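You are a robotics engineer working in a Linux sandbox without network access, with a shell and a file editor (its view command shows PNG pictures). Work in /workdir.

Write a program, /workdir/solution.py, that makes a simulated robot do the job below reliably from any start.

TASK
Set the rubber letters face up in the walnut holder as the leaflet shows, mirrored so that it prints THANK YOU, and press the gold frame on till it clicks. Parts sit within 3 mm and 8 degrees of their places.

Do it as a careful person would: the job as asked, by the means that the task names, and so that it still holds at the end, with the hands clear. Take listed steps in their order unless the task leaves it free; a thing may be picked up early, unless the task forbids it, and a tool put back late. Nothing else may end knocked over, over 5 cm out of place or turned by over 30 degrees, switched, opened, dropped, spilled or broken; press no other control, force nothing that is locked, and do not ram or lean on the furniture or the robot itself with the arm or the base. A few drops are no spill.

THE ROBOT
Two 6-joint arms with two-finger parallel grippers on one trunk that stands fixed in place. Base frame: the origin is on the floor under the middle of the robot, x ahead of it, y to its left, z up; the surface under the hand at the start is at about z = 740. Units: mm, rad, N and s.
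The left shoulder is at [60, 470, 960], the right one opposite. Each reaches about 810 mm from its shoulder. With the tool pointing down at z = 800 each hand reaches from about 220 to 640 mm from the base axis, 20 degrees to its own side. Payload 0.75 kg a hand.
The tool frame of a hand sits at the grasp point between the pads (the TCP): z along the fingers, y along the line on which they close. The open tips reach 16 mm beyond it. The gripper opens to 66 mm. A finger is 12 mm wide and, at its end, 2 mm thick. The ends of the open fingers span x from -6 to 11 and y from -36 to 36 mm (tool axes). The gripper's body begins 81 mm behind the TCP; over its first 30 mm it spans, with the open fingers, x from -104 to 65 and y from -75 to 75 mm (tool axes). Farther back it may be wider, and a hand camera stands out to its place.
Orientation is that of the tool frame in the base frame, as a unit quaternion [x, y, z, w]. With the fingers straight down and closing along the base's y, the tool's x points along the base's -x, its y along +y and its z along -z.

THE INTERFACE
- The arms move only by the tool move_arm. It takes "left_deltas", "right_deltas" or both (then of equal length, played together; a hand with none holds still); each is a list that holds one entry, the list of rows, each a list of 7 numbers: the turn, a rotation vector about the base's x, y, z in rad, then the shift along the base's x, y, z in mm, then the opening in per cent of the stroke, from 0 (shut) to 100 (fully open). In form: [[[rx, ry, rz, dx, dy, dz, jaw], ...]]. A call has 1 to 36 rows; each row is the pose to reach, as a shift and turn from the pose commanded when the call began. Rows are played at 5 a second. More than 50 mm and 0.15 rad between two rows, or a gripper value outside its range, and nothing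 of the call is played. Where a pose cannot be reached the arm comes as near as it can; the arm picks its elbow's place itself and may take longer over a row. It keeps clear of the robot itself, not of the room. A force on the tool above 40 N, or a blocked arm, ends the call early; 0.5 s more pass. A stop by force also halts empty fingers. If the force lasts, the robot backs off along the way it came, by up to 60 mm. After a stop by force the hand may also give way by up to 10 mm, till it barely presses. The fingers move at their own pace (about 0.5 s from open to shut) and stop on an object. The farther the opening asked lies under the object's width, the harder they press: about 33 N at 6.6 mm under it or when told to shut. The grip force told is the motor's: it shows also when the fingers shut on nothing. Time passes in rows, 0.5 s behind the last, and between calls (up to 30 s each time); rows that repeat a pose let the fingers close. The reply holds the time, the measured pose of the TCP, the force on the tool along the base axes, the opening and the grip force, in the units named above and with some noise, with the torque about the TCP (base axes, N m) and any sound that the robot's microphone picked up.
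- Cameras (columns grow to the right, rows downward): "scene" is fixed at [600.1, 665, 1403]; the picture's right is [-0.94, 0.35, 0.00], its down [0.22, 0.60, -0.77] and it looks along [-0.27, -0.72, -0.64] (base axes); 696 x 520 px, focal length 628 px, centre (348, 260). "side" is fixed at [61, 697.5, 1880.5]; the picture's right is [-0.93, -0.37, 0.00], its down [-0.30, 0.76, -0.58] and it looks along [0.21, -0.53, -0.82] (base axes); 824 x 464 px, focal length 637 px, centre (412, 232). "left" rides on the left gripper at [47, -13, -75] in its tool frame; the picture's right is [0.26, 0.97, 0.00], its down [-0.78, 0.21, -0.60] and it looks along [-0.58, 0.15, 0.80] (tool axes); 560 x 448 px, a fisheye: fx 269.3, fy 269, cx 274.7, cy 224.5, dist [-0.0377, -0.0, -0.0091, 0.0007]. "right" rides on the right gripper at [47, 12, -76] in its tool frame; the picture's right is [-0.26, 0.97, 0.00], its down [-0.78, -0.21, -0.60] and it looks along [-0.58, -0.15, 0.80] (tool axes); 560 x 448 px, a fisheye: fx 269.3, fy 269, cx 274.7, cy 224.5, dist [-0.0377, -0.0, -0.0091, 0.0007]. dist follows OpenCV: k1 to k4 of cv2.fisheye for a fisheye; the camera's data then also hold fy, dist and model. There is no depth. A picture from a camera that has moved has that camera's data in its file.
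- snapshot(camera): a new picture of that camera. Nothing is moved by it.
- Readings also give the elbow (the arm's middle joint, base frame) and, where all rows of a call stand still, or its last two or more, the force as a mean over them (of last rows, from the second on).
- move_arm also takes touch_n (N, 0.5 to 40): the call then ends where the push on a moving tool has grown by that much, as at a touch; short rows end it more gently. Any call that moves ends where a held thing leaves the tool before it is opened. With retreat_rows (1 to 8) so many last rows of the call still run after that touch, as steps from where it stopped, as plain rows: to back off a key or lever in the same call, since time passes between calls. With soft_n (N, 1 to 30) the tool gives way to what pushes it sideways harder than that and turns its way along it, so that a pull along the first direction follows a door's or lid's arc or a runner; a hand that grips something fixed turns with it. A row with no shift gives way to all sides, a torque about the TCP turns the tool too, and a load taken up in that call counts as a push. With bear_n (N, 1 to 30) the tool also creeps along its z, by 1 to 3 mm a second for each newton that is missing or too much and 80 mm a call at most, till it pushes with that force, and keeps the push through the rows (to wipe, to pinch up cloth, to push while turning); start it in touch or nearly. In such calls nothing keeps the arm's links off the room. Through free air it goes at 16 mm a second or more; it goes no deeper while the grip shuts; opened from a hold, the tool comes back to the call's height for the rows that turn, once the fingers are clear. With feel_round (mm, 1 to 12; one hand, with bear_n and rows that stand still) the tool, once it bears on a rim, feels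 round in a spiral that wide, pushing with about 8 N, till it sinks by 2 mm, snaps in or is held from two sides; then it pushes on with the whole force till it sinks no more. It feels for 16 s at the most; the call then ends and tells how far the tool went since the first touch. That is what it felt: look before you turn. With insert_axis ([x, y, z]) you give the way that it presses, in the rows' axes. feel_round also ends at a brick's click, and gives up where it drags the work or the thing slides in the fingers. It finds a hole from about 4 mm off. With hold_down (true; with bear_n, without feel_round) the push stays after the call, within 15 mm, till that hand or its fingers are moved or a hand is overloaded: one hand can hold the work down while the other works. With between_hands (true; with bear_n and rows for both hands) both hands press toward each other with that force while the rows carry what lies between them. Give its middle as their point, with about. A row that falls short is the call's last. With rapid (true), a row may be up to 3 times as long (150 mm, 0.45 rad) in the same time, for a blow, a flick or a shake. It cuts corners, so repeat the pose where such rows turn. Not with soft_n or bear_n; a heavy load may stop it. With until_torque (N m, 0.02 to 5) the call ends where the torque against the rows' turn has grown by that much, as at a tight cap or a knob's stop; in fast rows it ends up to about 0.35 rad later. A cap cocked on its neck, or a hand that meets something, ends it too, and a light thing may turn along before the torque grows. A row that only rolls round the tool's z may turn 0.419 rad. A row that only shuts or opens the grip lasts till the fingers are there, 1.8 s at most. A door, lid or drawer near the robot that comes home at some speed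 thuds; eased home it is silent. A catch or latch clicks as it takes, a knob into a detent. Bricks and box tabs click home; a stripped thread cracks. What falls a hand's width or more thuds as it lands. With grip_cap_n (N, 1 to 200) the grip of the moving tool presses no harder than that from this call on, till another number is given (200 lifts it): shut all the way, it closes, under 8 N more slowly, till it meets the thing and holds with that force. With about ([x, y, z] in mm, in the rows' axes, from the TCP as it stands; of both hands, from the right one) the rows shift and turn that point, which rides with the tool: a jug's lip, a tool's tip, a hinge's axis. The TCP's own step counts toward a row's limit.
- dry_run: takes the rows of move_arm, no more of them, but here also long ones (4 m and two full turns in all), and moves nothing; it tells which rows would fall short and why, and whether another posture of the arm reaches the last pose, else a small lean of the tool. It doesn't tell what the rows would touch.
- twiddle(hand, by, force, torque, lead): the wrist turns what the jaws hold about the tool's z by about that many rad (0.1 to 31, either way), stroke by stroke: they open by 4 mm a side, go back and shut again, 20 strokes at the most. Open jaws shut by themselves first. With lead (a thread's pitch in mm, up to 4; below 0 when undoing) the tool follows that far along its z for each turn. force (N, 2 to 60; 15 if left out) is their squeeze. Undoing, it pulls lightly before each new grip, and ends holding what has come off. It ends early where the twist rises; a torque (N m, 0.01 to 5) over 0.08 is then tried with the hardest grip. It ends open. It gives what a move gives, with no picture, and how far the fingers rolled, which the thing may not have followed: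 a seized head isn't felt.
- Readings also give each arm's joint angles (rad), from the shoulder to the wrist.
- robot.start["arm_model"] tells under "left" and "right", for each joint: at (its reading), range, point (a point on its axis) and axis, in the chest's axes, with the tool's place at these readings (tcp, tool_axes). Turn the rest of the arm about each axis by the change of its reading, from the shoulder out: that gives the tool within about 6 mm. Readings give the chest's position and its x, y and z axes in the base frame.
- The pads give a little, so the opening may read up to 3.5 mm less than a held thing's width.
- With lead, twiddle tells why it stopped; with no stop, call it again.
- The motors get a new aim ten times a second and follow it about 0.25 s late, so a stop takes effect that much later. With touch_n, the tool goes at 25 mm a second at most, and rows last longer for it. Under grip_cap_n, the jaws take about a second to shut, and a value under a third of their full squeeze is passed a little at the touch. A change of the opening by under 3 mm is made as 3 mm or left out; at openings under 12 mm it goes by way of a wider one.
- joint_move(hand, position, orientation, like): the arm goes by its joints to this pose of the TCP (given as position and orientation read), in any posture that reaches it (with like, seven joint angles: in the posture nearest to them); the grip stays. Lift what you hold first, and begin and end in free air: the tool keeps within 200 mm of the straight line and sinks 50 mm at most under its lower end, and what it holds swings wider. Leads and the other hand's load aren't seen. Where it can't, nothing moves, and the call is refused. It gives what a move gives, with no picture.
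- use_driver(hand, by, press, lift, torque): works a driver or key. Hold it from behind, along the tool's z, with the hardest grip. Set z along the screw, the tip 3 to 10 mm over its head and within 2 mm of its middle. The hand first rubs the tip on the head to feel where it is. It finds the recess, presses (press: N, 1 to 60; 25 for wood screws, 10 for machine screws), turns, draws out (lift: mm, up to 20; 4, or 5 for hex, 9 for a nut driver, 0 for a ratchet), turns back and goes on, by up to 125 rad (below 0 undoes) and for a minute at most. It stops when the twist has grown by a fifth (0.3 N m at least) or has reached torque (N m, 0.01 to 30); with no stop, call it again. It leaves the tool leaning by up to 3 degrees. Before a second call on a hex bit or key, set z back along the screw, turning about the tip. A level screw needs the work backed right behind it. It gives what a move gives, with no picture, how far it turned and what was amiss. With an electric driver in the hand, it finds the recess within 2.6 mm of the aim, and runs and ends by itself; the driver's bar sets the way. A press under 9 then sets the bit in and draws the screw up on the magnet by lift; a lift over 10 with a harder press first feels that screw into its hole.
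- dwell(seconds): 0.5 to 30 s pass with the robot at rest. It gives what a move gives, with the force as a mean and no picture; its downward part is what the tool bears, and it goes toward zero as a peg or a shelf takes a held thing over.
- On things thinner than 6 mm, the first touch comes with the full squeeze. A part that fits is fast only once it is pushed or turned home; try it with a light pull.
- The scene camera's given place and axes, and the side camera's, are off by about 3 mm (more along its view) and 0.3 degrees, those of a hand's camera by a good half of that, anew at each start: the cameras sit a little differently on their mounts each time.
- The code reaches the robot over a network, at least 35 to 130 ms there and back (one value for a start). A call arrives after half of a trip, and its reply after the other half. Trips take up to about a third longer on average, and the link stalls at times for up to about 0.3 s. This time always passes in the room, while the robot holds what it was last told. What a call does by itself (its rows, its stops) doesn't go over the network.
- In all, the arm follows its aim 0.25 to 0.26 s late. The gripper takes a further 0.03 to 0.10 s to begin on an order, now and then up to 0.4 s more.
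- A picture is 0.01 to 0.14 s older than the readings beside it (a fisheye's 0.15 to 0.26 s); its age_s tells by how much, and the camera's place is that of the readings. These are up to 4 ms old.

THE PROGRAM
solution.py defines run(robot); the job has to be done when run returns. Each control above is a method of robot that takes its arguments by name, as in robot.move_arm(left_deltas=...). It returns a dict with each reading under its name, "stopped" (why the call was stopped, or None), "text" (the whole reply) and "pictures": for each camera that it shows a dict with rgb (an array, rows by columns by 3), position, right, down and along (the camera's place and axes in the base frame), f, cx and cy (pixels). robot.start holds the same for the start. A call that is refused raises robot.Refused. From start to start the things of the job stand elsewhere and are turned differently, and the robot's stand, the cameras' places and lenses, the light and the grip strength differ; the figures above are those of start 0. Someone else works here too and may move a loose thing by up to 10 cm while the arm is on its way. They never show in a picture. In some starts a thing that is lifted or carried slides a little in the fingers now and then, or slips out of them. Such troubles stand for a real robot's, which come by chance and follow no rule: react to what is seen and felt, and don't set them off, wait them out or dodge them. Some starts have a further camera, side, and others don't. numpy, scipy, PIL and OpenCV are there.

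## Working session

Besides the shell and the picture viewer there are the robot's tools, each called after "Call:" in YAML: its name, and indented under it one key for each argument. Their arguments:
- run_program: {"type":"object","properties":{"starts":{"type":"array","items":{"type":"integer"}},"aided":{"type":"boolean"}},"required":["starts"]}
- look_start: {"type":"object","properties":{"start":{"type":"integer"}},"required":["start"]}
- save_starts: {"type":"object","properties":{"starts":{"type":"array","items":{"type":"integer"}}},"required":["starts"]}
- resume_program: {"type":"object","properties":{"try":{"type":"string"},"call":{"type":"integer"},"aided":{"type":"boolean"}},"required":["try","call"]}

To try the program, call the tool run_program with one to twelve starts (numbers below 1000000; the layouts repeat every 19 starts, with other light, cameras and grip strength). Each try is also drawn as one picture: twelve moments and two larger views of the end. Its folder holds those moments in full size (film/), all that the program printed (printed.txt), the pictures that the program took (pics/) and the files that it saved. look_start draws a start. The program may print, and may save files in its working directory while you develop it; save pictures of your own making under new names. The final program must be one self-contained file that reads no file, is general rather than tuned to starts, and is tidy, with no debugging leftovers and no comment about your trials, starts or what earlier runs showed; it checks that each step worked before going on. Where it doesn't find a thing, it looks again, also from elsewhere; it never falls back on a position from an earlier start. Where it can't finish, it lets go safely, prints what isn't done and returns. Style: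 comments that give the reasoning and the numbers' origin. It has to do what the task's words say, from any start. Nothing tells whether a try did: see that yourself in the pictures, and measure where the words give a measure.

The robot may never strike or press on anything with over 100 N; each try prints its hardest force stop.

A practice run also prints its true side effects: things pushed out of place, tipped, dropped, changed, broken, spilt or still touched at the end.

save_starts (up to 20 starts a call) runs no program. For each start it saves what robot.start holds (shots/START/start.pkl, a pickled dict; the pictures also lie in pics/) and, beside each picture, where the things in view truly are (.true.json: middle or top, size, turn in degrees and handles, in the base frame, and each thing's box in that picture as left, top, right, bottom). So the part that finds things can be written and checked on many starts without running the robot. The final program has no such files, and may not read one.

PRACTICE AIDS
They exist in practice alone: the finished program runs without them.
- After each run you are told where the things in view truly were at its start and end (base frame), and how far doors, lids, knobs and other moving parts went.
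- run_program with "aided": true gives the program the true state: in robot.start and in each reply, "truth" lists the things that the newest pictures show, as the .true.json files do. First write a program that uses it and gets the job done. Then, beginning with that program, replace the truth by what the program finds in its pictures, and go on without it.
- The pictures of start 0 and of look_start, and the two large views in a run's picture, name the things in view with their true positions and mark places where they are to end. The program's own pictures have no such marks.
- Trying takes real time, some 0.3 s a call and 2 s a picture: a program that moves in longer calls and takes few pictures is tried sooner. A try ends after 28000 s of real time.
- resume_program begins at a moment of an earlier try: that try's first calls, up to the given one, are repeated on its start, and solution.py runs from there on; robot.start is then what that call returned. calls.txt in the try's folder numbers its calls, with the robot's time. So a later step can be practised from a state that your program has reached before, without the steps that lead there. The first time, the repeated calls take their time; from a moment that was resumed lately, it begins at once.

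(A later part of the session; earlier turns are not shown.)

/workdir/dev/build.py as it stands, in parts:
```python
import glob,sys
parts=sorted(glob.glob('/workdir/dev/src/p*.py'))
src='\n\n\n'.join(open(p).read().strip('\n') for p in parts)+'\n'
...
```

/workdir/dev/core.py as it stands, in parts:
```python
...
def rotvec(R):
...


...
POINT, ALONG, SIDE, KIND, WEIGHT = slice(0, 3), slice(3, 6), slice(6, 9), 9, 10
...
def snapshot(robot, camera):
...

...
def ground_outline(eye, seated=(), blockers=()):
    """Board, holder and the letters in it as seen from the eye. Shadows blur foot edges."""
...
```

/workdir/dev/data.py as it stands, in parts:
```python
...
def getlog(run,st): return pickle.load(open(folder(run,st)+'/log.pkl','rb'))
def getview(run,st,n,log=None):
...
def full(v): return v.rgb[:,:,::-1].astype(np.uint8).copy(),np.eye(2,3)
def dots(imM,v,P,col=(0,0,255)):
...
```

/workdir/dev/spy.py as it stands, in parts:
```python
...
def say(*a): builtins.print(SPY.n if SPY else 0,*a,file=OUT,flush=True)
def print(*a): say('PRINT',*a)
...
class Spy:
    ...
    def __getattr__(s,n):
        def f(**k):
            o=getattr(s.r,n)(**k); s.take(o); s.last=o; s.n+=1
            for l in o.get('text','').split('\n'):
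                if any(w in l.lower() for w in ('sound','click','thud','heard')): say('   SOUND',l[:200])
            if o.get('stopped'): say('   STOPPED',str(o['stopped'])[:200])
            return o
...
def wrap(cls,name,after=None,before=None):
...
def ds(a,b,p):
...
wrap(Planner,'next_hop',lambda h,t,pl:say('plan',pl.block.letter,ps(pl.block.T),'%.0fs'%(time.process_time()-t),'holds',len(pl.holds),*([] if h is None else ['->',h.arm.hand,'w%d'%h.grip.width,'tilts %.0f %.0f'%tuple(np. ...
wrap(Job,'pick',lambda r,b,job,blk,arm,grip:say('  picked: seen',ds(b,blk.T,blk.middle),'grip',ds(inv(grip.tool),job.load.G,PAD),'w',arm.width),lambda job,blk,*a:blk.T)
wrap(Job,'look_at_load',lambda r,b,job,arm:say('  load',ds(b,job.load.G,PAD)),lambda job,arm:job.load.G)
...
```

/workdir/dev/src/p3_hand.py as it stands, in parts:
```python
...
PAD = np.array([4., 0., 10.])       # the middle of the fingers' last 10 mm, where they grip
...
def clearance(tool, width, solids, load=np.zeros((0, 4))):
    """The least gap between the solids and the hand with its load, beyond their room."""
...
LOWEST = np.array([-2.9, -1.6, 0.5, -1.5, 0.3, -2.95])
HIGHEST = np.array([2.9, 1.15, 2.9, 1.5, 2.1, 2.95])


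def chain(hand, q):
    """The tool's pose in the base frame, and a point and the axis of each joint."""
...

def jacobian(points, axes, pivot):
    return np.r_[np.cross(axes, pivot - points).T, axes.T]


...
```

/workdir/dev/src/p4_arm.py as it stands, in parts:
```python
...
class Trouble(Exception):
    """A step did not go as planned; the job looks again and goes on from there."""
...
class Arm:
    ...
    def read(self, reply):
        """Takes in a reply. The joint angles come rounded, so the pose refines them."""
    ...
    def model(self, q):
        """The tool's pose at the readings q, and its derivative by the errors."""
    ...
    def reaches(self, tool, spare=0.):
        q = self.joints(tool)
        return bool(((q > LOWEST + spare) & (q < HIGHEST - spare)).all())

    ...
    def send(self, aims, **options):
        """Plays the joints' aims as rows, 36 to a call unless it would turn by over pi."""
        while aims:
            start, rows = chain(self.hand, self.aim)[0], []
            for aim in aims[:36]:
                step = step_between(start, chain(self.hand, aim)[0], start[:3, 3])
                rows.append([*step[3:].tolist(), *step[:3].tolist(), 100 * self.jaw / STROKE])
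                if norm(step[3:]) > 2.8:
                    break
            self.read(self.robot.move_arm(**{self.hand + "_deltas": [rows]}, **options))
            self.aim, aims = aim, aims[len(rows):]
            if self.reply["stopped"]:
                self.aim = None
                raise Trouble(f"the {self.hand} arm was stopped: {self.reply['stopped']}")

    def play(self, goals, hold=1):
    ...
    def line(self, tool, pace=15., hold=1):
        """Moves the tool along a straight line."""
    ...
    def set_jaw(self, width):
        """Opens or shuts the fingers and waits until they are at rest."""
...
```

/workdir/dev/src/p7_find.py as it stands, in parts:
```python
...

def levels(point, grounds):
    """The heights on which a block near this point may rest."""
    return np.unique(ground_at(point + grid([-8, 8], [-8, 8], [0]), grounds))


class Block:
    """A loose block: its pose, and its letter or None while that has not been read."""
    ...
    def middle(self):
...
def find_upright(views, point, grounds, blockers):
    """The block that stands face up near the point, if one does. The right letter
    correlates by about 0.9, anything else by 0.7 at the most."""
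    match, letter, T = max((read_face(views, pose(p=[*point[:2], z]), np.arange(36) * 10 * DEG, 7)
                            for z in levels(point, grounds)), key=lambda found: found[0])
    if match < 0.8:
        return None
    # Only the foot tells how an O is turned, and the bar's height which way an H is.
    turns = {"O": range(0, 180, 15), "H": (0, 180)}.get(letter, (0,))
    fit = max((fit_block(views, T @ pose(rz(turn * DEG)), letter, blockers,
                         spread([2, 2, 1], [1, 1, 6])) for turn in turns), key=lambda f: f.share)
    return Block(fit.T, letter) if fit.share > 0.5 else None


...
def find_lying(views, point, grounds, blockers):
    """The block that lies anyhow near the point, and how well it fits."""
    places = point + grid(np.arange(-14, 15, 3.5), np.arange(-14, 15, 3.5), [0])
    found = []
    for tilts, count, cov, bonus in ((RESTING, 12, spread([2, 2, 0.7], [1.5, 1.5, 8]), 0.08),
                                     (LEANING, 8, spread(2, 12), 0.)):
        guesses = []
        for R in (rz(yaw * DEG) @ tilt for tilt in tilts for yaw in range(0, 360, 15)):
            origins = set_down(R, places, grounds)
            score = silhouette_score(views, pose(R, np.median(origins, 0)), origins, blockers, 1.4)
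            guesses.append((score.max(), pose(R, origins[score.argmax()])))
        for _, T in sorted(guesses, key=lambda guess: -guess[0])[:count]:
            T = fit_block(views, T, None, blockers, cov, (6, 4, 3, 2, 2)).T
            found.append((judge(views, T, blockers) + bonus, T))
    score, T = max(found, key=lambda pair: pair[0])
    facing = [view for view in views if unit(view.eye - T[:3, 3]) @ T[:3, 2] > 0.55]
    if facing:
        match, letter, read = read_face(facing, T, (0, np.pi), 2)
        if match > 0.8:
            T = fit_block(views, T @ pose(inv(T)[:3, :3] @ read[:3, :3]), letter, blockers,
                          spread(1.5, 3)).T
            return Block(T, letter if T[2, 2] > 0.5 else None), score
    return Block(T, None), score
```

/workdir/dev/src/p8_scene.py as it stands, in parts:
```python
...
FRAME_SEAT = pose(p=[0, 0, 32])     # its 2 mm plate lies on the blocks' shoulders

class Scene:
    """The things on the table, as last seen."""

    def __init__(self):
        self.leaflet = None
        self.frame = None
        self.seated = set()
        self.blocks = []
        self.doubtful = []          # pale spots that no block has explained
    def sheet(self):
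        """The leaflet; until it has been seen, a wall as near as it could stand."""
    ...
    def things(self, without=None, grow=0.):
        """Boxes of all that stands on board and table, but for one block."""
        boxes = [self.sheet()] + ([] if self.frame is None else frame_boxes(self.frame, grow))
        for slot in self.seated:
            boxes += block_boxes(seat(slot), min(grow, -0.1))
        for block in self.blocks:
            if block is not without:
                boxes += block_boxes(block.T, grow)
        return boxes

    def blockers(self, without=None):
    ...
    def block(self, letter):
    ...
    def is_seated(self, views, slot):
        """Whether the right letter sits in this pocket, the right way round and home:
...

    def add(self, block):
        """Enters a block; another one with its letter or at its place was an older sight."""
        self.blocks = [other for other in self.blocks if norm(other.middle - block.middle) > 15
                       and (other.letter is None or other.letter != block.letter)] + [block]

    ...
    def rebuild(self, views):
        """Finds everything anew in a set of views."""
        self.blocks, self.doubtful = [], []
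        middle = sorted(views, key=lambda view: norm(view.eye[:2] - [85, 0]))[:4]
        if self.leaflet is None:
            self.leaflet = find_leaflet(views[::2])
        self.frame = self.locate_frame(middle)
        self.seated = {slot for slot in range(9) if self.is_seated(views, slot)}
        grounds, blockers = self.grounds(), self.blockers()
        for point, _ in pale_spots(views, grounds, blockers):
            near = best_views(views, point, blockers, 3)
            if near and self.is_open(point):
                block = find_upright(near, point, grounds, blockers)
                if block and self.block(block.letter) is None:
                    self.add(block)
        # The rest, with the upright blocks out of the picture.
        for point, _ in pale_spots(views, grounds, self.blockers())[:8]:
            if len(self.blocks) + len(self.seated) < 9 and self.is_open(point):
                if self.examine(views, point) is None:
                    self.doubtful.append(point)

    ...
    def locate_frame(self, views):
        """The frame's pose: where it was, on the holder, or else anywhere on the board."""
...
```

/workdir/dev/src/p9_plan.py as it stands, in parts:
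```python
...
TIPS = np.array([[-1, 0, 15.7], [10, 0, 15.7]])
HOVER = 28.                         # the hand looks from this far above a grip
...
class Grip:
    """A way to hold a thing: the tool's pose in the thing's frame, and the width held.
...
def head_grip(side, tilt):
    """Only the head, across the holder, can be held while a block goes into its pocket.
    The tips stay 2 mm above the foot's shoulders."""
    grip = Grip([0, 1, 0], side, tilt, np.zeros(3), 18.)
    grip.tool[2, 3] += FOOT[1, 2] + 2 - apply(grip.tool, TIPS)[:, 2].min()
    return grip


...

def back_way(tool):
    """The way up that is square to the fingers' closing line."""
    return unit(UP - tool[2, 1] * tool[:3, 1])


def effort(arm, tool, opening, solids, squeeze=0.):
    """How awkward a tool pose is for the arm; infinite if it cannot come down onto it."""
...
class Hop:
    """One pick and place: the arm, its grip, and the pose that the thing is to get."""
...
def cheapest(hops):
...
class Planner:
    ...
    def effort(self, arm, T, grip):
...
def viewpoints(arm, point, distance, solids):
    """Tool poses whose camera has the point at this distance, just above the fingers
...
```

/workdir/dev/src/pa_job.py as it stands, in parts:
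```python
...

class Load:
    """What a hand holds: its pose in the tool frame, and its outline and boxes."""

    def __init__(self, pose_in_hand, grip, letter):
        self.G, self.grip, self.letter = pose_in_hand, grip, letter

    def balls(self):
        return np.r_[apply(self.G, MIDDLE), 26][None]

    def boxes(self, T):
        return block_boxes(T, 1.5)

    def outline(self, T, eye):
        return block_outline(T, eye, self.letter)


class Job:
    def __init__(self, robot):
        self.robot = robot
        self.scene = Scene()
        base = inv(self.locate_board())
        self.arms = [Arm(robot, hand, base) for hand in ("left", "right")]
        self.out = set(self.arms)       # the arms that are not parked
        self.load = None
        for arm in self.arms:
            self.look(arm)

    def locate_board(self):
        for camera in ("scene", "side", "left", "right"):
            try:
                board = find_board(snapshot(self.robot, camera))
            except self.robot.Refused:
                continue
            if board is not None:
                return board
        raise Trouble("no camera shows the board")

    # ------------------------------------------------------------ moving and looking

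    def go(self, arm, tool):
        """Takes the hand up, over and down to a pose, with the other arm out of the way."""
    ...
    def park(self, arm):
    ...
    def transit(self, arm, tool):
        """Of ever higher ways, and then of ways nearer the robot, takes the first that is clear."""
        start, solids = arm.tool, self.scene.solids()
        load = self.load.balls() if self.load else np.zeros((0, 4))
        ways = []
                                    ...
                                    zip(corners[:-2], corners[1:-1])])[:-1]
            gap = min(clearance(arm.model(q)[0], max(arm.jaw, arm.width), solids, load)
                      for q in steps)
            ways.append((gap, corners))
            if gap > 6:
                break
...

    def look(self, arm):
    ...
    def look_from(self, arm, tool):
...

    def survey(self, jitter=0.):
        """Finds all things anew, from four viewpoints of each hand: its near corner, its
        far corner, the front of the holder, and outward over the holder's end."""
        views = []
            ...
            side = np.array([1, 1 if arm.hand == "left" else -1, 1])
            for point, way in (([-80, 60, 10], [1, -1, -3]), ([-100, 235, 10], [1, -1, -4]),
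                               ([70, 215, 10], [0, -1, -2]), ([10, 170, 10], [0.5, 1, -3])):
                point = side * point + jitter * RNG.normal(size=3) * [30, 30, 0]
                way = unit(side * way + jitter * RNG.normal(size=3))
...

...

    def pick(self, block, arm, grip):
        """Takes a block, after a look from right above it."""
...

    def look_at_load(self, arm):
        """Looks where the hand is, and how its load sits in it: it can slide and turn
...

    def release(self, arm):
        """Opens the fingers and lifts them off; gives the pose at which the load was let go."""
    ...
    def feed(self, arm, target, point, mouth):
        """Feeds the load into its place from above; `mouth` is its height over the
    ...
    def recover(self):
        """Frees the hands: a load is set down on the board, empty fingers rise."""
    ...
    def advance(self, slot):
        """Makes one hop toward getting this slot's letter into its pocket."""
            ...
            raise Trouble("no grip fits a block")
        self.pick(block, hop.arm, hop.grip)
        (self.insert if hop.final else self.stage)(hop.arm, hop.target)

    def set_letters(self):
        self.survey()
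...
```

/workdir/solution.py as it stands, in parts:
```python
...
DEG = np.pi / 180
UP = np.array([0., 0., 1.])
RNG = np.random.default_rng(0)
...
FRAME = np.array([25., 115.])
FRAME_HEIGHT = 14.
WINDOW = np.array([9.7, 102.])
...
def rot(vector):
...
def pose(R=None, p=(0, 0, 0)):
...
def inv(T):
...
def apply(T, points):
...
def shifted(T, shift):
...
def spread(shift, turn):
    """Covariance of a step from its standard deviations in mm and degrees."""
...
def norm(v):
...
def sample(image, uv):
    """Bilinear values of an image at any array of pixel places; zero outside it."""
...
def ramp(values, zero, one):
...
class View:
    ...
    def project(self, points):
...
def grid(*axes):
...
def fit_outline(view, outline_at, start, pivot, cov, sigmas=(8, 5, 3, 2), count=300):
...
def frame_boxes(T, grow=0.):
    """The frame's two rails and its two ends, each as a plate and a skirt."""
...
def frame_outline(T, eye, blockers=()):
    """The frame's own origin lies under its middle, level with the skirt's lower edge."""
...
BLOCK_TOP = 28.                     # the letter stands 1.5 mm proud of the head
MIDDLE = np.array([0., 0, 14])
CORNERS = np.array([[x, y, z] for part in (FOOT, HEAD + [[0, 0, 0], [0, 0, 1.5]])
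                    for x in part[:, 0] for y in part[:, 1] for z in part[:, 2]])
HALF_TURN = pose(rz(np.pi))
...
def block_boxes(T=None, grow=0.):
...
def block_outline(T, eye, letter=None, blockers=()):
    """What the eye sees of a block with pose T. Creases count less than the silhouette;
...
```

```bash
cd /workdir/dev; python3 - <<'E'
def sub(f,a,b,n=1):
    s=open(f).read(); assert s.count(a)>=1,(f,a); open(f,'w').write(s.replace(a,b) if n==0 else s.replace(a,b,n))
sub('src/p3_hand.py',"""HIGHEST = np.array([2.9, 1.15, 2.9, 1.5, 2.1, 2.95])
""","""HIGHEST = np.array([2.9, 1.15, 2.75, 1.5, 2.1, 2.95])
# The robot keeps these points of its hand out of a bar across its front, which ends at
# x = 200 and z = 860 of the base frame; both are fitted to what dry_run refuses.
GUARDED = np.concatenate([np.linspace([0, 17 * y, 16], [16 * x, 58 * y, -91], 8)
                          for x in (-1, 1) for y in (-1, 1)]
                         + [grid([-32, 38], [-17, 17], [-64, -94]), [[-95, 0, -118]]])
""")
sub('src/p3_hand.py',"""def jacobian(points""","""def meets_bar(hand, q):
    points = apply(chain(hand, q)[0], GUARDED)
    return ((points[:, 0] < 200) & (points[:, 2] < 860)).any()


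def jacobian(points""")
sub('src/p4_arm.py',"return bool(((q > LOWEST + spare) & (q < HIGHEST - spare)).all())",
"return ((q > LOWEST + spare) & (q < HIGHEST - spare)).all() and not meets_bar(self.hand, q)")
sub('src/p4_arm.py',"""            if self.reply["stopped"]:
                self.aim = None
                raise Trouble(f"the {self.hand} arm was stopped: {self.reply['stopped']}")
""","""            if self.reply["stopped"] or "short" in self.reply["text"]:
                self.aim = None
                raise Trouble(f"the {self.hand} arm was stopped "
                              f"({self.reply['stopped'] or 'a row fell short'})")
""")
sub('src/p7_find.py',"""def levels(point""","""def right_way_up(views, T, letter):
    \"\"\"An H differs from its half turn only by its bar, 0.4 mm above its stems' middle.\"\"\"
    if letter != "H":
        return T
    ys, height = np.arange(-8, 8.1, 0.25), 0
    for view in views:
        for sign, xs in ((1, [-1, 0, 1]), (-1, [-4.5, -4, -3.5, 3.5, 4, 4.5])):
            strip = apply(T, grid(xs, ys, [BLOCK_TOP - 0.7])).reshape(len(xs), -1, 3)
            grey = sample(view.rgb, view.project(strip)).mean((0, 2))
            dark = ramp(grey - grey.min(), 0.7 * np.ptp(grey) + 1e-6, 0.3 * np.ptp(grey))
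            height += sign * (dark @ ys) / dark.sum()
    return T if height > 0 else T @ HALF_TURN


def levels(point""")
sub('src/p7_find.py',"""    # Only the foot tells how an O is turned, and the bar's height which way an H is.
    turns = {"O": range(0, 180, 15), "H": (0, 180)}.get(letter, (0,))
""","""    turns = range(0, 180, 15) if letter == "O" else (0,)    # only its foot tells an O's turn
""")
sub('src/p7_find.py',"return Block(fit.T, letter) if fit.share > 0.5 else None","return Block(right_way_up(views, fit.T, letter), letter) if fit.share > 0.5 else None")
sub('src/p7_find.py',"return Block(T, letter if T[2, 2] > 0.5 else None), score","return Block(right_way_up(facing, T, letter), letter if T[2, 2] > 0.5 else None), score")
sub('src/p8_scene.py',"""        self.seated = {slot for slot in range(9) if self.is_seated(views, slot)}
""","""        self.check_seats(views)
""")
sub('src/p8_scene.py',"""    def add(self, block):""","""    def check_seats(self, views):
        \"\"\"Notes which letters are in; of a pocket that no view shows, nothing changes.\"\"\"
        for slot in range(9):
            verdict = self.is_seated(views, slot)
            if verdict is not None:
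                (self.seated.add if verdict else self.seated.discard)(slot)

    def add(self, block):""")
sub('src/p9_plan.py',"""    The tips stay 2 mm above the foot's shoulders.\"\"\"""","""    The tips stay 3.5 mm above the foot's shoulders, as the arm may land 3 mm low.\"\"\"""")
sub('src/p9_plan.py',"FOOT[1, 2] + 2 - apply","FOOT[1, 2] + 3.5 - apply")
sub('src/p9_plan.py',"""def back_way(tool):""","""# The frame is held across its skirt, and pressed by a fingertip on each of its rails.
FRAME_GRIPS = [Grip([1, 0, 0], side, tilt * DEG, np.array([0, y, 9.]), 2 * FRAME[0])
               for side in (1, -1) for tilt in range(-48, 49, 8) for y in range(-60, 61, 15)]
PRESS_OPENING = FRAME[0] + WINDOW[0] - 3


def press_poses(y):
    for side in (1, -1):
        for tilt in range(-48, 49, 8):
            tool = Grip([1, 0, 0], side, tilt * DEG, np.zeros(3), 0).tool
            tips = apply(tool, TIPS)
            yield FRAME_SEAT @ shifted(tool, [0, y, FRAME_HEIGHT] - tips[tips[:, 2].argmin()])


def back_way(tool):""")
E
python3 - <<'E'
s=open('/workdir/dev/src/pa_job.py').read()
a=s.index('class Load:'); b=s.index('class Job:')
s=s[:a]+'''class Load:
    """A block in a hand or about to be: the grip, and its pose G in the tool frame."""

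    def __init__(self, grip, letter=None):
        self.grip, self.letter, self.G = grip, letter, inv(grip.tool)

    def balls(self):
        return np.r_[apply(self.G, MIDDLE), 26][None]

    def boxes(self, T):
        return block_boxes(T, 1.5)

    def outline(self, T, eye, blockers=()):
        return block_outline(T, eye, self.letter, blockers)

    def find(self, view, T, blockers):
        """Its pose in a view from right above; it has to be near T."""
        fit = fit_outline(view, lambda T, eye: self.outline(T, eye, blockers), T,
                          apply(T, MIDDLE), spread([2.5, 2.5, 1], [2, 2, 4]), (5, 3, 2), 150)
        inside = sample(view.pale, view.project(apply(fit.T, 0.6 * (CORNERS - MIDDLE) + MIDDLE)))
        if fit.share < 0.42 or inside.mean() < 0.3:
            raise Trouble("a block is not where it was")
        return fit.T


class FrameLoad(Load):
    """The same for the frame."""

    def balls(self):
        middles = apply(self.G, grid([-17, 17], np.linspace(-107, 107, 12), [7]))
        return np.c_[middles, np.full(len(middles), 13)]

    def boxes(self, T):
        return frame_boxes(T, 1.)

    def outline(self, T, eye, blockers=()):
        return frame_outline(T, eye, blockers)

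    def find(self, view, T, blockers):
        fit = fit_outline(view, lambda T, eye: self.outline(T, eye, blockers), T,
                          T[:3, 3], spread([2, 2, 1], 0.7), (5, 3, 2), 150)
        if fit.share < 0.5:
            raise Trouble("the frame is not where it was")
        return fit.T


'''+s[b:]
a=s.index('    def pick('); b=s.index('    def look_at_load(')
s=s[:a]+'''    def pick(self, arm, load, T, blockers):
        """Takes the thing with pose T, after a look from right above it. If the arm lands
        off its mark or the fingers close on the wrong width, it aims off and tries again."""
        grip, offset = load.grip, np.zeros(3)
        tool = T @ grip.tool
        arm.jaw = grip.opening
        self.go(arm, shifted(tool, back_way(tool) * HOVER))
        for _ in range(4):
            T = load.find(self.look(arm), T, blockers)
            tool = T @ grip.tool
            arm.line(shifted(tool, offset), pace=8)
            if norm(apply(tool, PAD) - apply(arm.tool, PAD)) < 3.5:
                arm.set_jaw(0)
                if abs(arm.width + 1 - grip.width) < 2.5:       # the pads give about 1 mm
                    break
                arm.set_jaw(grip.opening)
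            offset = np.clip(offset + 0.6 * (apply(tool, PAD) - apply(arm.tool, PAD)), -2.5, 2.5)
            arm.line(shifted(tool, back_way(tool) * HOVER))
        else:
            raise Trouble("the fingers do not get hold of a part")
        # The fingers have centred it and squared it up.
        in_hand, across = inv(arm.tool) @ T, grip.tool[:3, 1]
        R = rot(np.cross(in_hand[:3, :3] @ across, [0, 1, 0])) @ in_hand[:3, :3]
        pad = apply(inv(in_hand), PAD)
        load.G = pose(R, PAD - R @ (pad - across * (across @ pad)))
        self.load = load

'''+s[b:]
s=s.replace('''            gap = min(clearance(arm.model(q)[0], max(arm.jaw, arm.width), solids, load)
                      for q in steps)
''','''            gap = min(clearance(arm.model(q)[0], max(arm.jaw, arm.width), solids, load)
                      - 100 * meets_bar(arm.hand, q) for q in steps)
''')
s=s.replace('''        """Finds all things anew, from four viewpoints of each hand: its near corner, its
        far corner, the front of the holder, and outward over the holder's end."""''','''        """Finds all things anew, from five viewpoints of each hand: its half of the holder,
        the board in front of that, the near and the far corner, and the board's end."""''')
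s=s.replace('''            for point, way in (([-80, 60, 10], [1, -1, -3]), ([-100, 235, 10], [1, -1, -4]),
                               ([70, 215, 10], [0, -1, -2]), ([10, 170, 10], [0.5, 1, -3])):
''','''            views.append(self.look_at_holder(arm))
            for point, way in (([-80, 60, 10], [1, -1, -3]), ([-100, 235, 10], [1, -1, -4]),
                               ([70, 215, 10], [0, -1, -2]), ([10, 170, 10], [0.5, 1, -3])):
''')
s=s.replace('''    def survey(self''','''    def look_at_holder(self, arm):
        """A view of this arm's half of the holder, from as near above as it gets."""
        point = np.array([0, 50 if arm.hand == "left" else -50, 50])
        options = viewpoints(arm, point, 170, self.scene.solids())
        if not options:
            return self.look(arm)
        return self.look_from(arm, min(options, key=lambda o: o[1][2] + 0.05 * RNG.random())[0])

    def survey(self''')
s=s.replace('''        self.pick(block, hop.arm, hop.grip)
''','''        self.pick(hop.arm, Load(hop.grip, block.letter), block.T, scene.blockers(block))
        scene.blocks.remove(block)
''')
a=s.index('    def set_letters(')
s=s[:a]+'''    def lay_frame(self):
        """Lays the frame over the letters and lets it down onto their shoulders."""
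        scene, T = self.scene, self.scene.frame
        solids = scene.solids(without=T)
        target = FRAME_SEAT if T[0, 0] > 0 else FRAME_SEAT @ HALF_TURN
        hop = cheapest(Hop(sum(effort(arm, P @ grip.tool, grip.opening, solids) for P in (T, target))
                           + (apply(grip.tool, PAD)[1] / 45) ** 2 + 0.2 * RNG.random(),
                           arm, grip, target, True) for arm in self.arms for grip in FRAME_GRIPS)
        if hop is None:
            raise Trouble("no grip fits the frame")
        arm, load = hop.arm, FrameLoad(hop.grip)
        self.pick(arm, load, T, scene.blockers(without=T))
        scene.frame = None
        # From beside the holder, one picture shows the frame and all that it will hide.
        self.go(arm, shifted(target, [np.copysign(45, T[0, 3]), 0, 32]) @ inv(load.G))
        self.look_at_load(arm)
        for attempt in range(6):
            arm.line(shifted(target, 22 * UP) @ inv(load.G), pace=8)
            self.look_at_load(arm)
            self.feed(arm, target, apply(load.G, FRAME_HEIGHT * UP), 10.5)
            self.look_at_load(arm)
            if frame_height(arm.tool @ load.G) < 6.5:
                break
            arm.line(shifted(arm.tool, 18 * UP))
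        else:
            raise Trouble("the frame does not go over the letters")
        scene.frame = self.release(arm)

    def press_frame(self, y, depth):
        """Presses on the frame's rails at y, by aiming the arm this far below them."""
        solids = self.scene.solids(without=self.scene.frame)
        cost, arm, tool = min(((effort(arm, tool, PRESS_OPENING, solids), arm, tool)
                               for arm in self.arms for tool in press_poses(y)), key=lambda o: o[0])
        if cost == np.inf:
            raise Trouble("no hand gets onto the frame")
        arm.jaw = PRESS_OPENING
        self.go(arm, shifted(tool, HOVER * UP))
        self.look(arm)
        arm.line(shifted(tool, 3 * UP), pace=8)
        arm.line(shifted(tool, -depth * UP), pace=2)
        arm.line(shifted(tool, HOVER * UP))

    def set_letters(self):
        troubles, lost = 0, True
        for _ in range(70):
            try:
                if lost:
                    if troubles:
                        self.recover()
                    self.survey(jitter=0.5 * bool(troubles))
                    lost = False
                missing = sorted(set(range(9)) - self.scene.seated)
                if not missing:
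                    return True
                self.advance(missing[0])
            except Trouble as trouble:
                print(f"Looking again: {trouble}.")
                troubles, lost = troubles + 1, True
                if troubles > 8:
                    return False
        return False
'''
open('/workdir/dev/src/pa_job.py','w').write(s)
def sub(f,a,b,n=1):
    f='/workdir/dev/'+f
    s=open(f).read(); assert s.count(a)>=1,(f,a); open(f,'w').write(s.replace(a,b) if n==0 else s.replace(a,b,n))
sub('src/p8_scene.py','''        """Boxes of all that stands on board and table, but for one block."""
        boxes = [self.sheet()] + ([] if self.frame is None else frame_boxes(self.frame, grow))
''','''        """Boxes of all that stands on board and table, but for one block or the frame."""
        boxes = [self.sheet()]
        if self.frame is not None and self.frame is not without:
            boxes += frame_boxes(self.frame, grow)
''')
sub('src/p8_scene.py','''class Scene:''','''def frame_height(T):
    """How far the frame's highest corner is above its seat; infinite if it is not over it."""
    corners = apply(T, grid([-FRAME[0], FRAME[0]], [-FRAME[1], FRAME[1]], [0]))
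    over = (np.abs(np.abs(corners[:, :2]) - FRAME) < 3).all() and T[2, 2] > 0
    return corners[:, 2].max() - FRAME_SEAT[2, 3] if over else np.inf


class Scene:''')
sub('spy.py',"""wrap(Job,'pick',lambda r,b,job,blk,arm,grip:say('  picked: seen',ds(b,blk.T,blk.middle),'grip',ds(inv(grip.tool),job.load.G,PAD),'w',arm.width),lambda job,blk,*a:blk.T)""",
"""wrap(Job,'pick',lambda r,b,job,arm,load,T,bl:say('  picked: calls',SPY.n-b,'grip',ds(inv(load.grip.tool),job.load.G,PAD),'w',arm.width),lambda *a:SPY.n)
wrap(Arm,'set_jaw',lambda r,b,arm,w: w==0 and not 15.5<arm.width<18 and say('     shut on',arm.width))""")
sub('spy.py',"('sound','click','thud','heard')","('sound','click','thud','heard','short')")
E
cat > x3.py <<'E'
def go(robot):
    job=Job(robot)
    ok=job.set_letters(); say('letters',ok)
    if ok:
        job.lay_frame(); say('laid',job.scene.frame[:3,3])
        for y,d in ((0,10),(0,16)):
            job.press_frame(y,d); say('pressed')
            job.scene.frame=job.scene.locate_frame([job.look_at_holder(a) for a in sorted(job.arms,key=lambda a:a not in job.out)])
            say('frame',job.scene.frame[:3,3],frame_height(job.scene.frame))
    for arm in list(job.out): job.park(arm)
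E
python3 build.py spy.py x3.py; python3 -c "import core"; grep -n '"text"' ../solution.py | head -3
```

```text
741:            if self.reply["stopped"] or "short" in self.reply["text"]:
```

Call:
resume_program:
  try: "runs/008_start4"
  call: 321
  aided: true

```text
start 4: the program ran to its end; ended at 938 s after 155 calls; force stops 0; side effects: none; picture: runs/013_start4/film.png
truly, at the start (base frame, mm): letter t block middle [307.0, 117.0, 764.0], turned 6.0 degrees; letter h block middle [302.0, -304.0, 764.0], turned -46.0 degrees; letter a block middle [427.0, -232.0, 764.0], turned -34.0 degrees; letter n block middle [309.0, 232.0, 749.0], turned -50.0 degrees; letter k block middle [398.0, -319.0, 764.0], turned 110.0 degrees; maple leaf block middle [490.0, 94.0, 764.0], turned -30.0 degrees; letter y block middle [400.0, 98.0, 764.0], turned -103.0 degrees; letter o block middle [327.0, -199.0, 764.0], turned -54.0 degrees; letter u block middle [401.0, 202.0, 764.0], turned 152.0 degrees; gold retaining frame middle [505.0, -65.0, 757.0], turned -90.0 degrees; walnut stamp holder middle [420.0, -65.0, 765.0], turned -90.0 degrees; letter stamp board middle [420.0, -65.0, 749.0], turned -90.0 degrees; leaflet middle [662.0, -134.0, 873.0], turned -92.0 degrees; leaf-stamped t-shirt middle [448.0, -506.0, 770.0], its own corners (two of the hem, then the upper outer ends) [[467.0, -458.0, 742.0], [462.0, -523.0, 741.0], [465.0, -590.0, 741.0], [409.0, -444.0, 741.0]], the middle of its top edge [437.0, -559.0, 767.0], 21% lying open
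truly, at the end (base frame, mm): letter t block middle [420.0, -156.0, 782.0], turned -90.0 degrees; letter h block middle [420.0, -133.0, 782.0], turned -90.0 degrees; letter a block middle [420.0, -110.0, 782.0], turned -90.0 degrees; letter n block middle [420.0, -87.0, 782.0], turned -90.0 degrees; letter k block middle [420.0, -64.0, 782.0], turned -90.0 degrees; maple leaf block middle [420.0, -41.0, 782.0], turned -90.0 degrees; letter y block middle [420.0, -18.0, 782.0], turned -90.0 degrees; letter o block middle [420.0, 5.0, 782.0], turned 90.0 degrees; letter u block middle [420.0, 28.0, 782.0], turned -90.0 degrees; gold retaining frame middle [420.0, -64.0, 780.0], turned -90.0 degrees; leaf-stamped t-shirt middle [448.0, -506.0, 770.0], its own corners (two of the hem, then the upper outer ends) [[467.0, -458.0, 742.0], [462.0, -523.0, 741.0], [465.0, -590.0, 741.0], [409.0, -444.0, 741.0]], the middle of its top edge [437.0, -559.0, 767.0], 21% lying open; walnut stamp holder middle [420.0, -64.0, 765.0], turned -90.0 degrees; letter stamp board middle [420.0, -65.0, 749.0], turned -90.0 degrees
```

```bash
cd /workdir; cut -c1-220 runs/013_start4/out.txt
```

```text
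4      look left NOT PLACED 0.0
5      look right placed 8.6
10      look left NOT PLACED 0.0
12      look left NOT PLACED 0.0
14      look left NOT PLACED 0.0
16      look left placed 9.6
18      look left placed 7.8
21      look right NOT PLACED 0.0
23      look right NOT PLACED 0.0
25      look right NOT PLACED 0.0
27      look right placed 11.8
29      look right placed 3.0
29      lying [16, 27] [ 2. 71. 51.] 0.88 None [ 2. 63. 52.] z[-0.03, 1.0, 0.0] yaw-178
29      lying [27, 16] [ -1. -70.  51.] 0.77 None [  7. -82.  54.] z[-0.01, -0.0, 1.0] yaw-48
29      lying [16] [ -76. -118.   21.] 0.36 None [ -83. -104.   27.] z[-0.23, -0.93, 0.3] yaw4
29      lying [18, 27] [155. 320.  11.] 0.32 None [170. 318.   9.] z[0.96, -0.27, 0.0] yaw-34
29      lying [18] [-106.  188.   21.] 0.49 None [-102.  178.   26.] z[-0.42, -0.31, -0.85] yaw179
29      lying [18] [-190.  305.   11.] 0.55 None [-181.  305.   17.] z[-0.69, 0.47, -0.54] yaw90
29      lying [16] [197. 191.  11.] 0.33 None [213. 188.  12.] z[0.94, -0.21, -0.28] yaw77
29 scene 24s views 4 seated [0, 8] frame [85.6 -0.2  9.8] leaflet [146.2 -66.4] doubt [[2.0, 71.0], [-1.0, -70.0], [-106.0, 119.0], [-76.0, -118.0], [155.0, 320.0], [-106.0, 188.0], [-190.0, 305.0], [197.0, 191.0]] | 
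32      look left NOT PLACED 0.0
36      look left NOT PLACED 0.0
36      lying [34, 32, 36] [ 2. 71. 51.] 0.95 None [-1. 70. 55.] z[-0.03, 0.0, 1.0] yaw90
36 plan None [-1. 70. 55.] z[-0.03, 0.0, 1.0] yaw90 1s holds 46 -> left w18 tilts 8 8 cost 0.3 [-92.  60.  24.] z[0.0, 0.0, 1.0] yaw0
38      look left placed 4.0
41      shut on 11.1
44 PRINT Looking again: a block is not where it was.
50      look left NOT PLACED 0.0
60      look right NOT PLACED 0.0
62      look right NOT PLACED 0.0
64      look right NOT PLACED 0.0
69      lying [48, 52] [ -7. -70.  51.] 0.98 None [ -1. -77.  54.] z[-0.0, 0.0, 1.0] yaw167
69      lying [54] [-70. -34.  21.] 0.51 None [-70. -24.  24.] z[-0.73, 0.28, -0.62] yaw-21
69      lying [66, 69, 48] [ -19. -253.   21.] 0.39 None [ -14. -263.   22.] z[-0.01, -0.01, -1.0] yaw2
69      lying [48, 54, 52] [-1.  2. 51.] 0.89 None [-2.  3. 54.] z[-0.0, -0.0, 1.0] yaw91
69      lying [48, 66] [  2. -22.  51.] 0.90 None [ -2. -23.  54.] z[-0.0, -0.0, 1.0] yaw173
69 scene 19s views 6 seated [0, 2, 5, 6, 7, 8] frame [84.7  0.  11.3] leaflet [146.2 -66.4] doubt [[-70.0, -34.0], [-19.0, -253.0]] | None None None
69 plan None [ -1. -77.  54.] z[-0.0, 0.0, 1.0] yaw167 1s holds 40 -> right w18 tilts 0 0 cost 0.3 [-92.  60.  24.] z[0.0, 0.0, 1.0] yaw0
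71 PRINT Looking again: a block is not where it was.
78      look right placed 2.7
96 scene 5s views 10 seated [0, 1, 2, 3, 4, 5, 6, 7, 8] frame [85.   0.3 10.8] leaflet [146.2 -66.4] doubt [] | 
96 letters True
102      shut on 49.3
102   picked: calls 6 grip [-0.1 -0.  -0.1] [-0.   0.1  0. ] w 49.3
104   load [-0.9 -0.7  0.3] [1.  0.  0.5]
106   load [-0.1  0.1  0.2] [ 0.1 -0.1  0. ]
112   feed False calls 6 at [ 0.8  1.2 10.1] F [-10.4 -12.9   7.6]
113   load [ 0.1 -0.  -0.2] [-0.3  0.4 -0.1]
116   load [-0.3  0.   0. ] [0.3 0.3 0. ]
121   feed True calls 5 at [ 0.1 -0.3  6.4] F [1.7 1.7 5.1]
122   load [-0.  -0.1 -0.1] [-0.5 -0.8 -0.1]
125   load [ 0.1 -0.1  0.5] [ 0.4 -0.3  0. ]
130   feed True calls 5 at [-0.4 -1.1  4.4] F [ 0.4 -0.7  2.3]
131   load [ 0.3  0.1 -0.6] [-0.5  0.1 -0. ]
133 laid [ 0.  -0.8 36.6]
138    SOUND heard: snap
138 pressed
143 frame [ 0.8 -0.6 33.2] 2.9178380068272887
149 pressed
154 frame [ 0.5 -0.5 34.3] 3.551869215830287
155 END cpu 78
```

View /workdir/runs/013_start4/film.png

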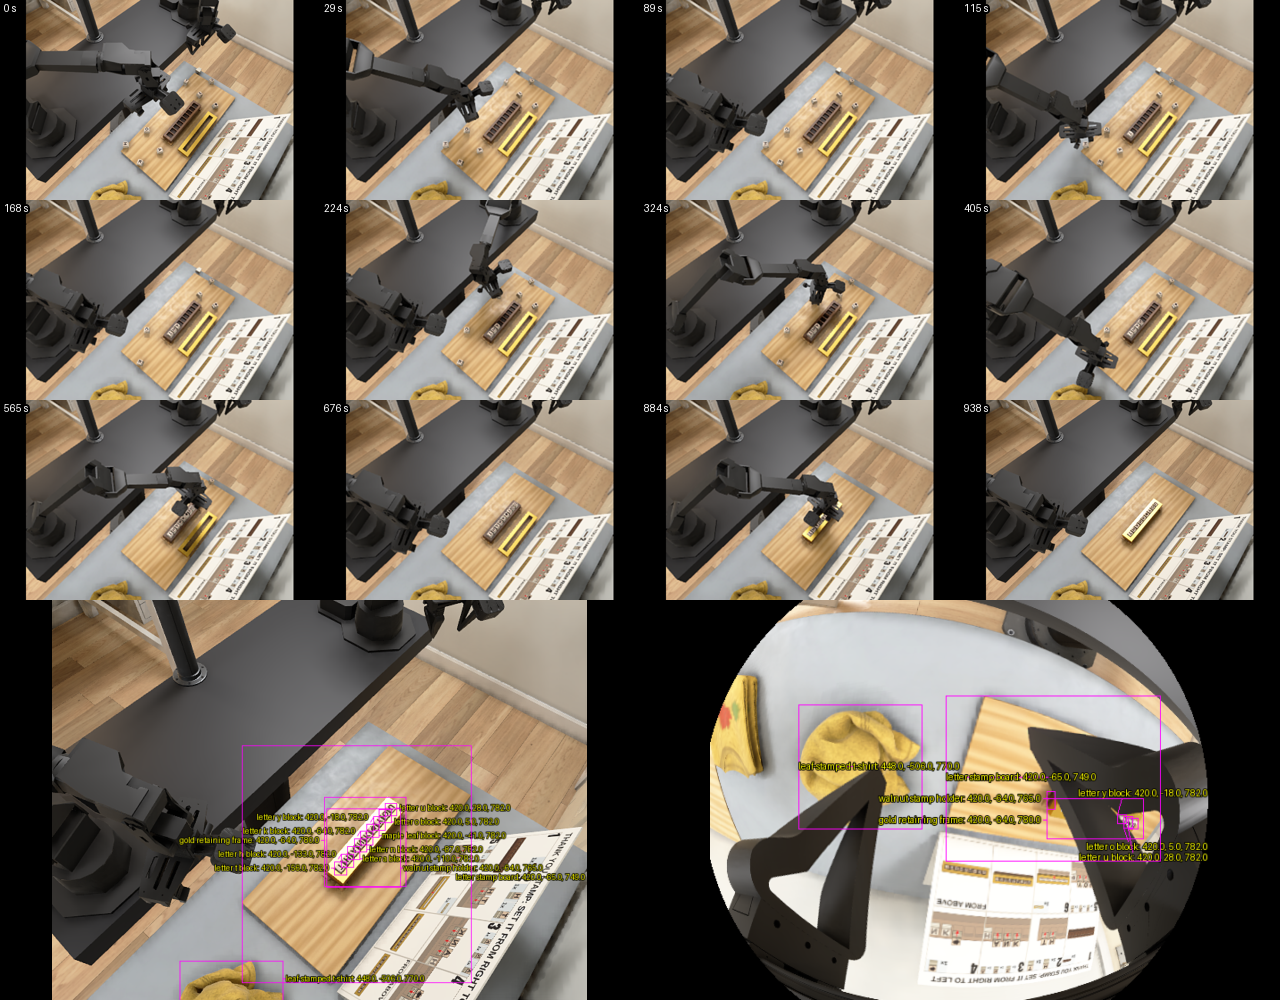

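```bash
cd /workdir/dev; python3 -c "
from data import *
log=getlog('013',4)
ims=[]
for n in (104,106,113,131,140,143):
    try: v=getview('013',4,n,log)
    except Exception as e: print(n,[e[1] for e in log if e[0]=='look'][-14:]); continue
    im=full(v)
    T=v.tool@v.G if v.G is not None else pose(p=[0,0,33])
    dots(im,v,apply(T,frame_outline(T,v.eye)[:,POINT]))
    o=ground_outline(v.eye,range(9),frame_boxes(T,1.)); dots(im,v,o[:,POINT],(0,255,0))
    t=v.truth['gold retaining frame']; print(n,T[:3,3],rotvec(T[:3,:3])/DEG,t['centre'],t['yaw'],t['tilt'],v.truth['walnut stamp holder']['centre'])
    ims.append(im[0])
sheet(ims,3)
for e in log:
    if e[0]=='play' and e[1]>133 and e[1]<150: print(e[1],apply(e[7],TIPS)[:,2].min().round(1),e[8])
"
```

```text
104 [45.18  0.23 64.99] [ 0.3  -0.28  0.01] [464.0, -65.0, 810.0] -90.0 0 [421.0, -65.0, 765.0]
106 [ 0.39 -0.01 55.24] [ 0.11  0.19 -0.12] [420.0, -64.0, 802.0] -90.0 1 [421.0, -65.0, 765.0]
113 [ 0.26  1.   42.25] [ 0.46 -0.18  0.29] [420.0, -63.0, 789.0] -89.0 2 [421.0, -64.0, 765.0]
131 [-0.2  -1.07 35.89] [0.12 0.46 0.13] [419.0, -65.0, 783.0] -90.0 1 [419.0, -65.0, 765.0]
140 [ 0.  0. 33.] [0. 0. 0.] [420.0, -64.0, 780.0] -90.0 0 [420.0, -64.0, 765.0]
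143 [ 0.  0. 33.] [0. 0. 0.] [420.0, -64.0, 780.0] -90.0 0 [420.0, -64.0, 765.0]
134 71.6 [-10.5, -13.0, -0.2]
136 53.7 [1.5, 1.4, 11.8]
137 53.1 [-3.1, -3.9, 22.5]
138 77.3 [0.5, 0.6, -6.1]
139 130.0 [6.1, 7.9, -3.0]
141 245.7 [7.6, 3.7, 1.8]
142 123.8 [-12.2, 14.8, -0.6]
144 244.4 [9.5, -3.9, 0.5]
145 72.8 [-11.0, -13.4, 0.1]
147 53.0 [6.9, 5.7, 14.6]
148 52.6 [-2.4, -4.8, 30.1]
149 76.5 [-1.8, -1.4, -5.1]
```

View /tmp/t.png

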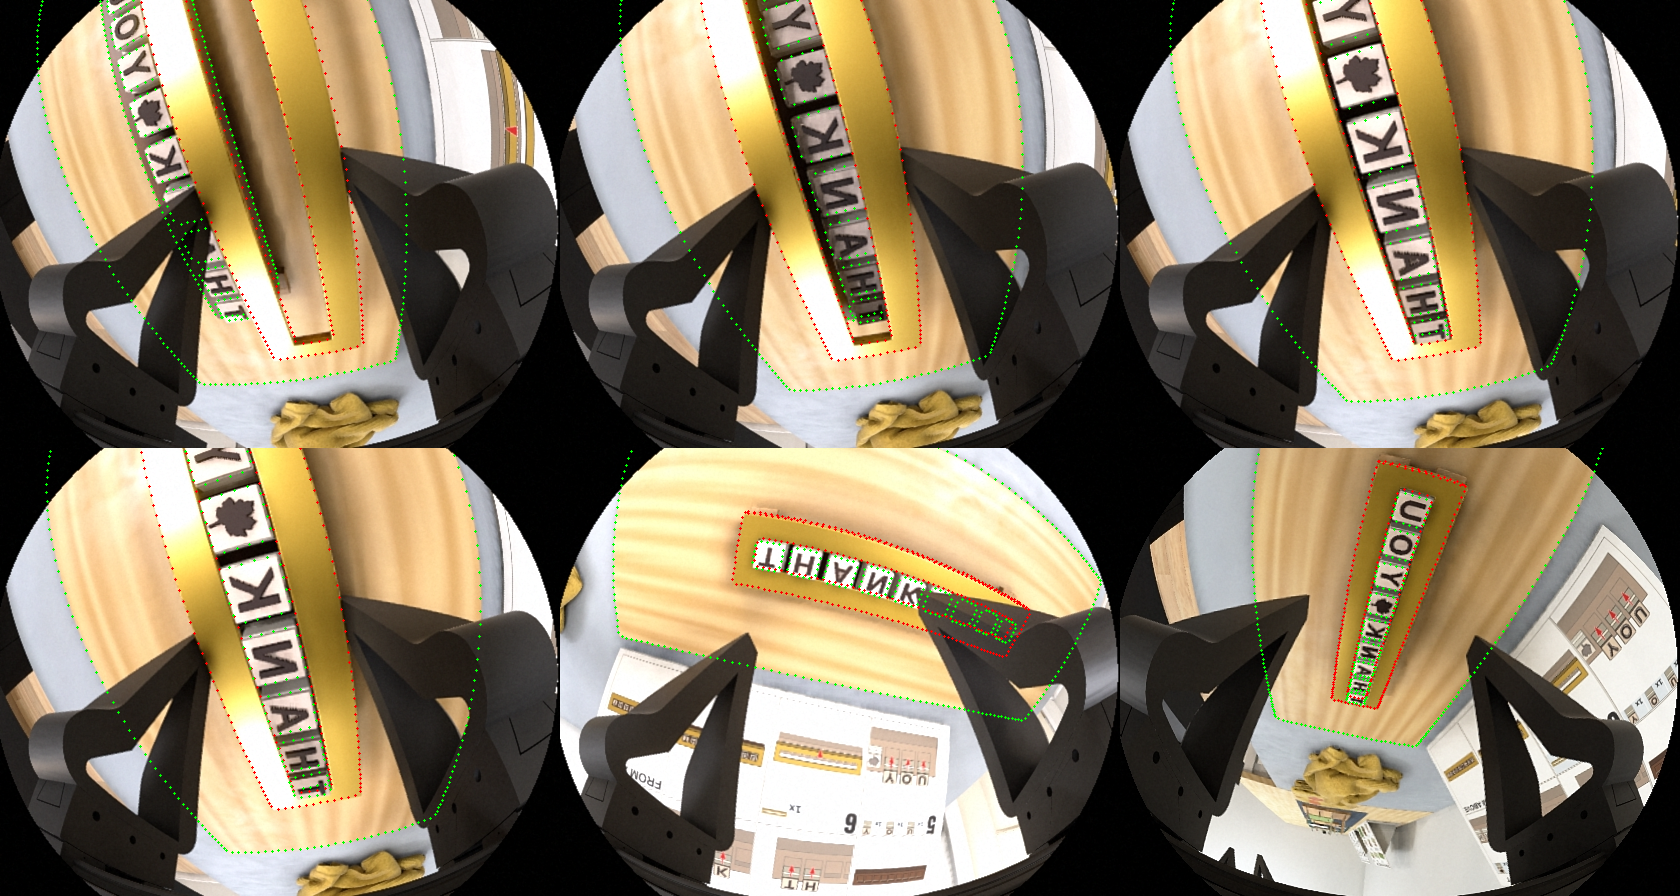

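```bash
cd /workdir/dev; python3 -c "
from data import *
log=getlog('013',4)
ims=[]
for n in (135,146):
    v=getview('013',4,n,log); print(v.width, v.tool)
    ims.append(full(v)[0])
sheet(ims,2)
for e in log:
    if e[0]=='play' and e[1]>133 and e[1]<139: print(e[1],apply(e[7],TIPS),e[7][:3,1],e[7][:3,2])
"; ls ../runs/013_start4/film
```

```text
31.2 [[ 0.    1.   -0.   -0.67]
 [ 1.   -0.   -0.   -0.7 ]
 [-0.   -0.   -1.   87.25]
 [ 0.    0.    0.    1.  ]]
32.0 [[-0.    1.    0.    1.5 ]
 [ 1.    0.   -0.    1.47]
 [-0.    0.   -1.   89.28]
 [ 0.    0.    0.    1.  ]]
134 [[-0.7  -1.68 71.61]
 [-0.68  9.32 71.55]] [ 1. -0. -0.] [-0.   -0.01 -1.  ]
136 [[-0.    0.63 53.66]
 [ 0.02 11.63 53.67]] [ 1. -0.  0.] [ 0.  0. -1.]
137 [[ 1.12  1.29 53.07]
 [ 1.03 12.29 53.13]] [1.   0.01 0.01] [ 0.01  0.01 -1.  ]
138 [[-0.12  0.33 77.31]
 [-0.09 11.33 77.41]] [ 1.   -0.    0.01] [ 0.01  0.01 -1.  ]
00_0s.png
01_29s.png
02_89s.png
03_115s.png
04_168s.png
05_224s.png
06_324s.png
07_405s.png
08_565s.png
09_676s.png
10_884s.png
11_938s.png
```

View /tmp/t.png

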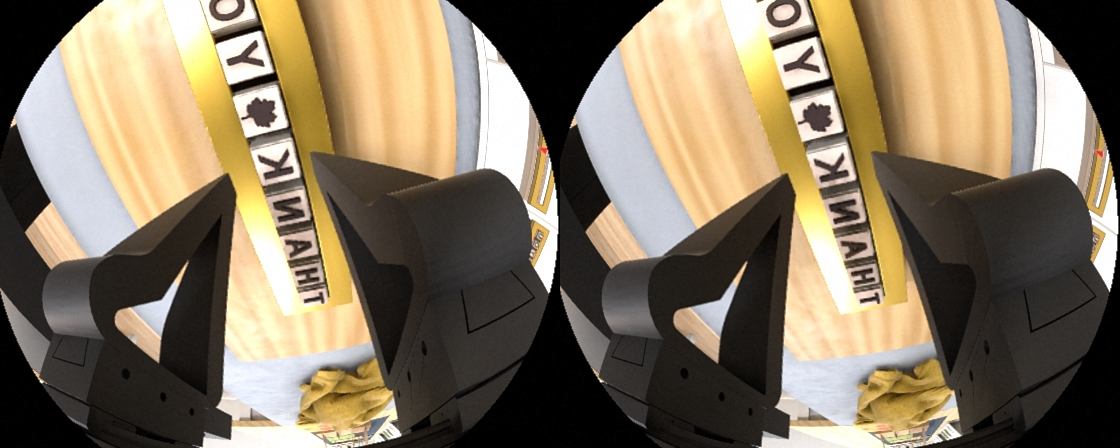

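```bash
cd /workdir; sed -n '455,460p' runs/013_start4/calls.txt; cat > solution.py <<'E'
def run(robot):
    s=robot.start
    print(s['text'][:1200]); print([t for t in s['truth'] if 'frame' in t['name']])
    for c in ('right','scene','side','left'):
        try: robot.snapshot(camera=c)
        except robot.Refused: pass
E
```

```text
455 881.9 s move_arm
456 881.9 s snapshot
457 883.5 s move_arm
458 886.7 s move_arm
459 888.1 s move_arm
460 893.3 s move_arm
```

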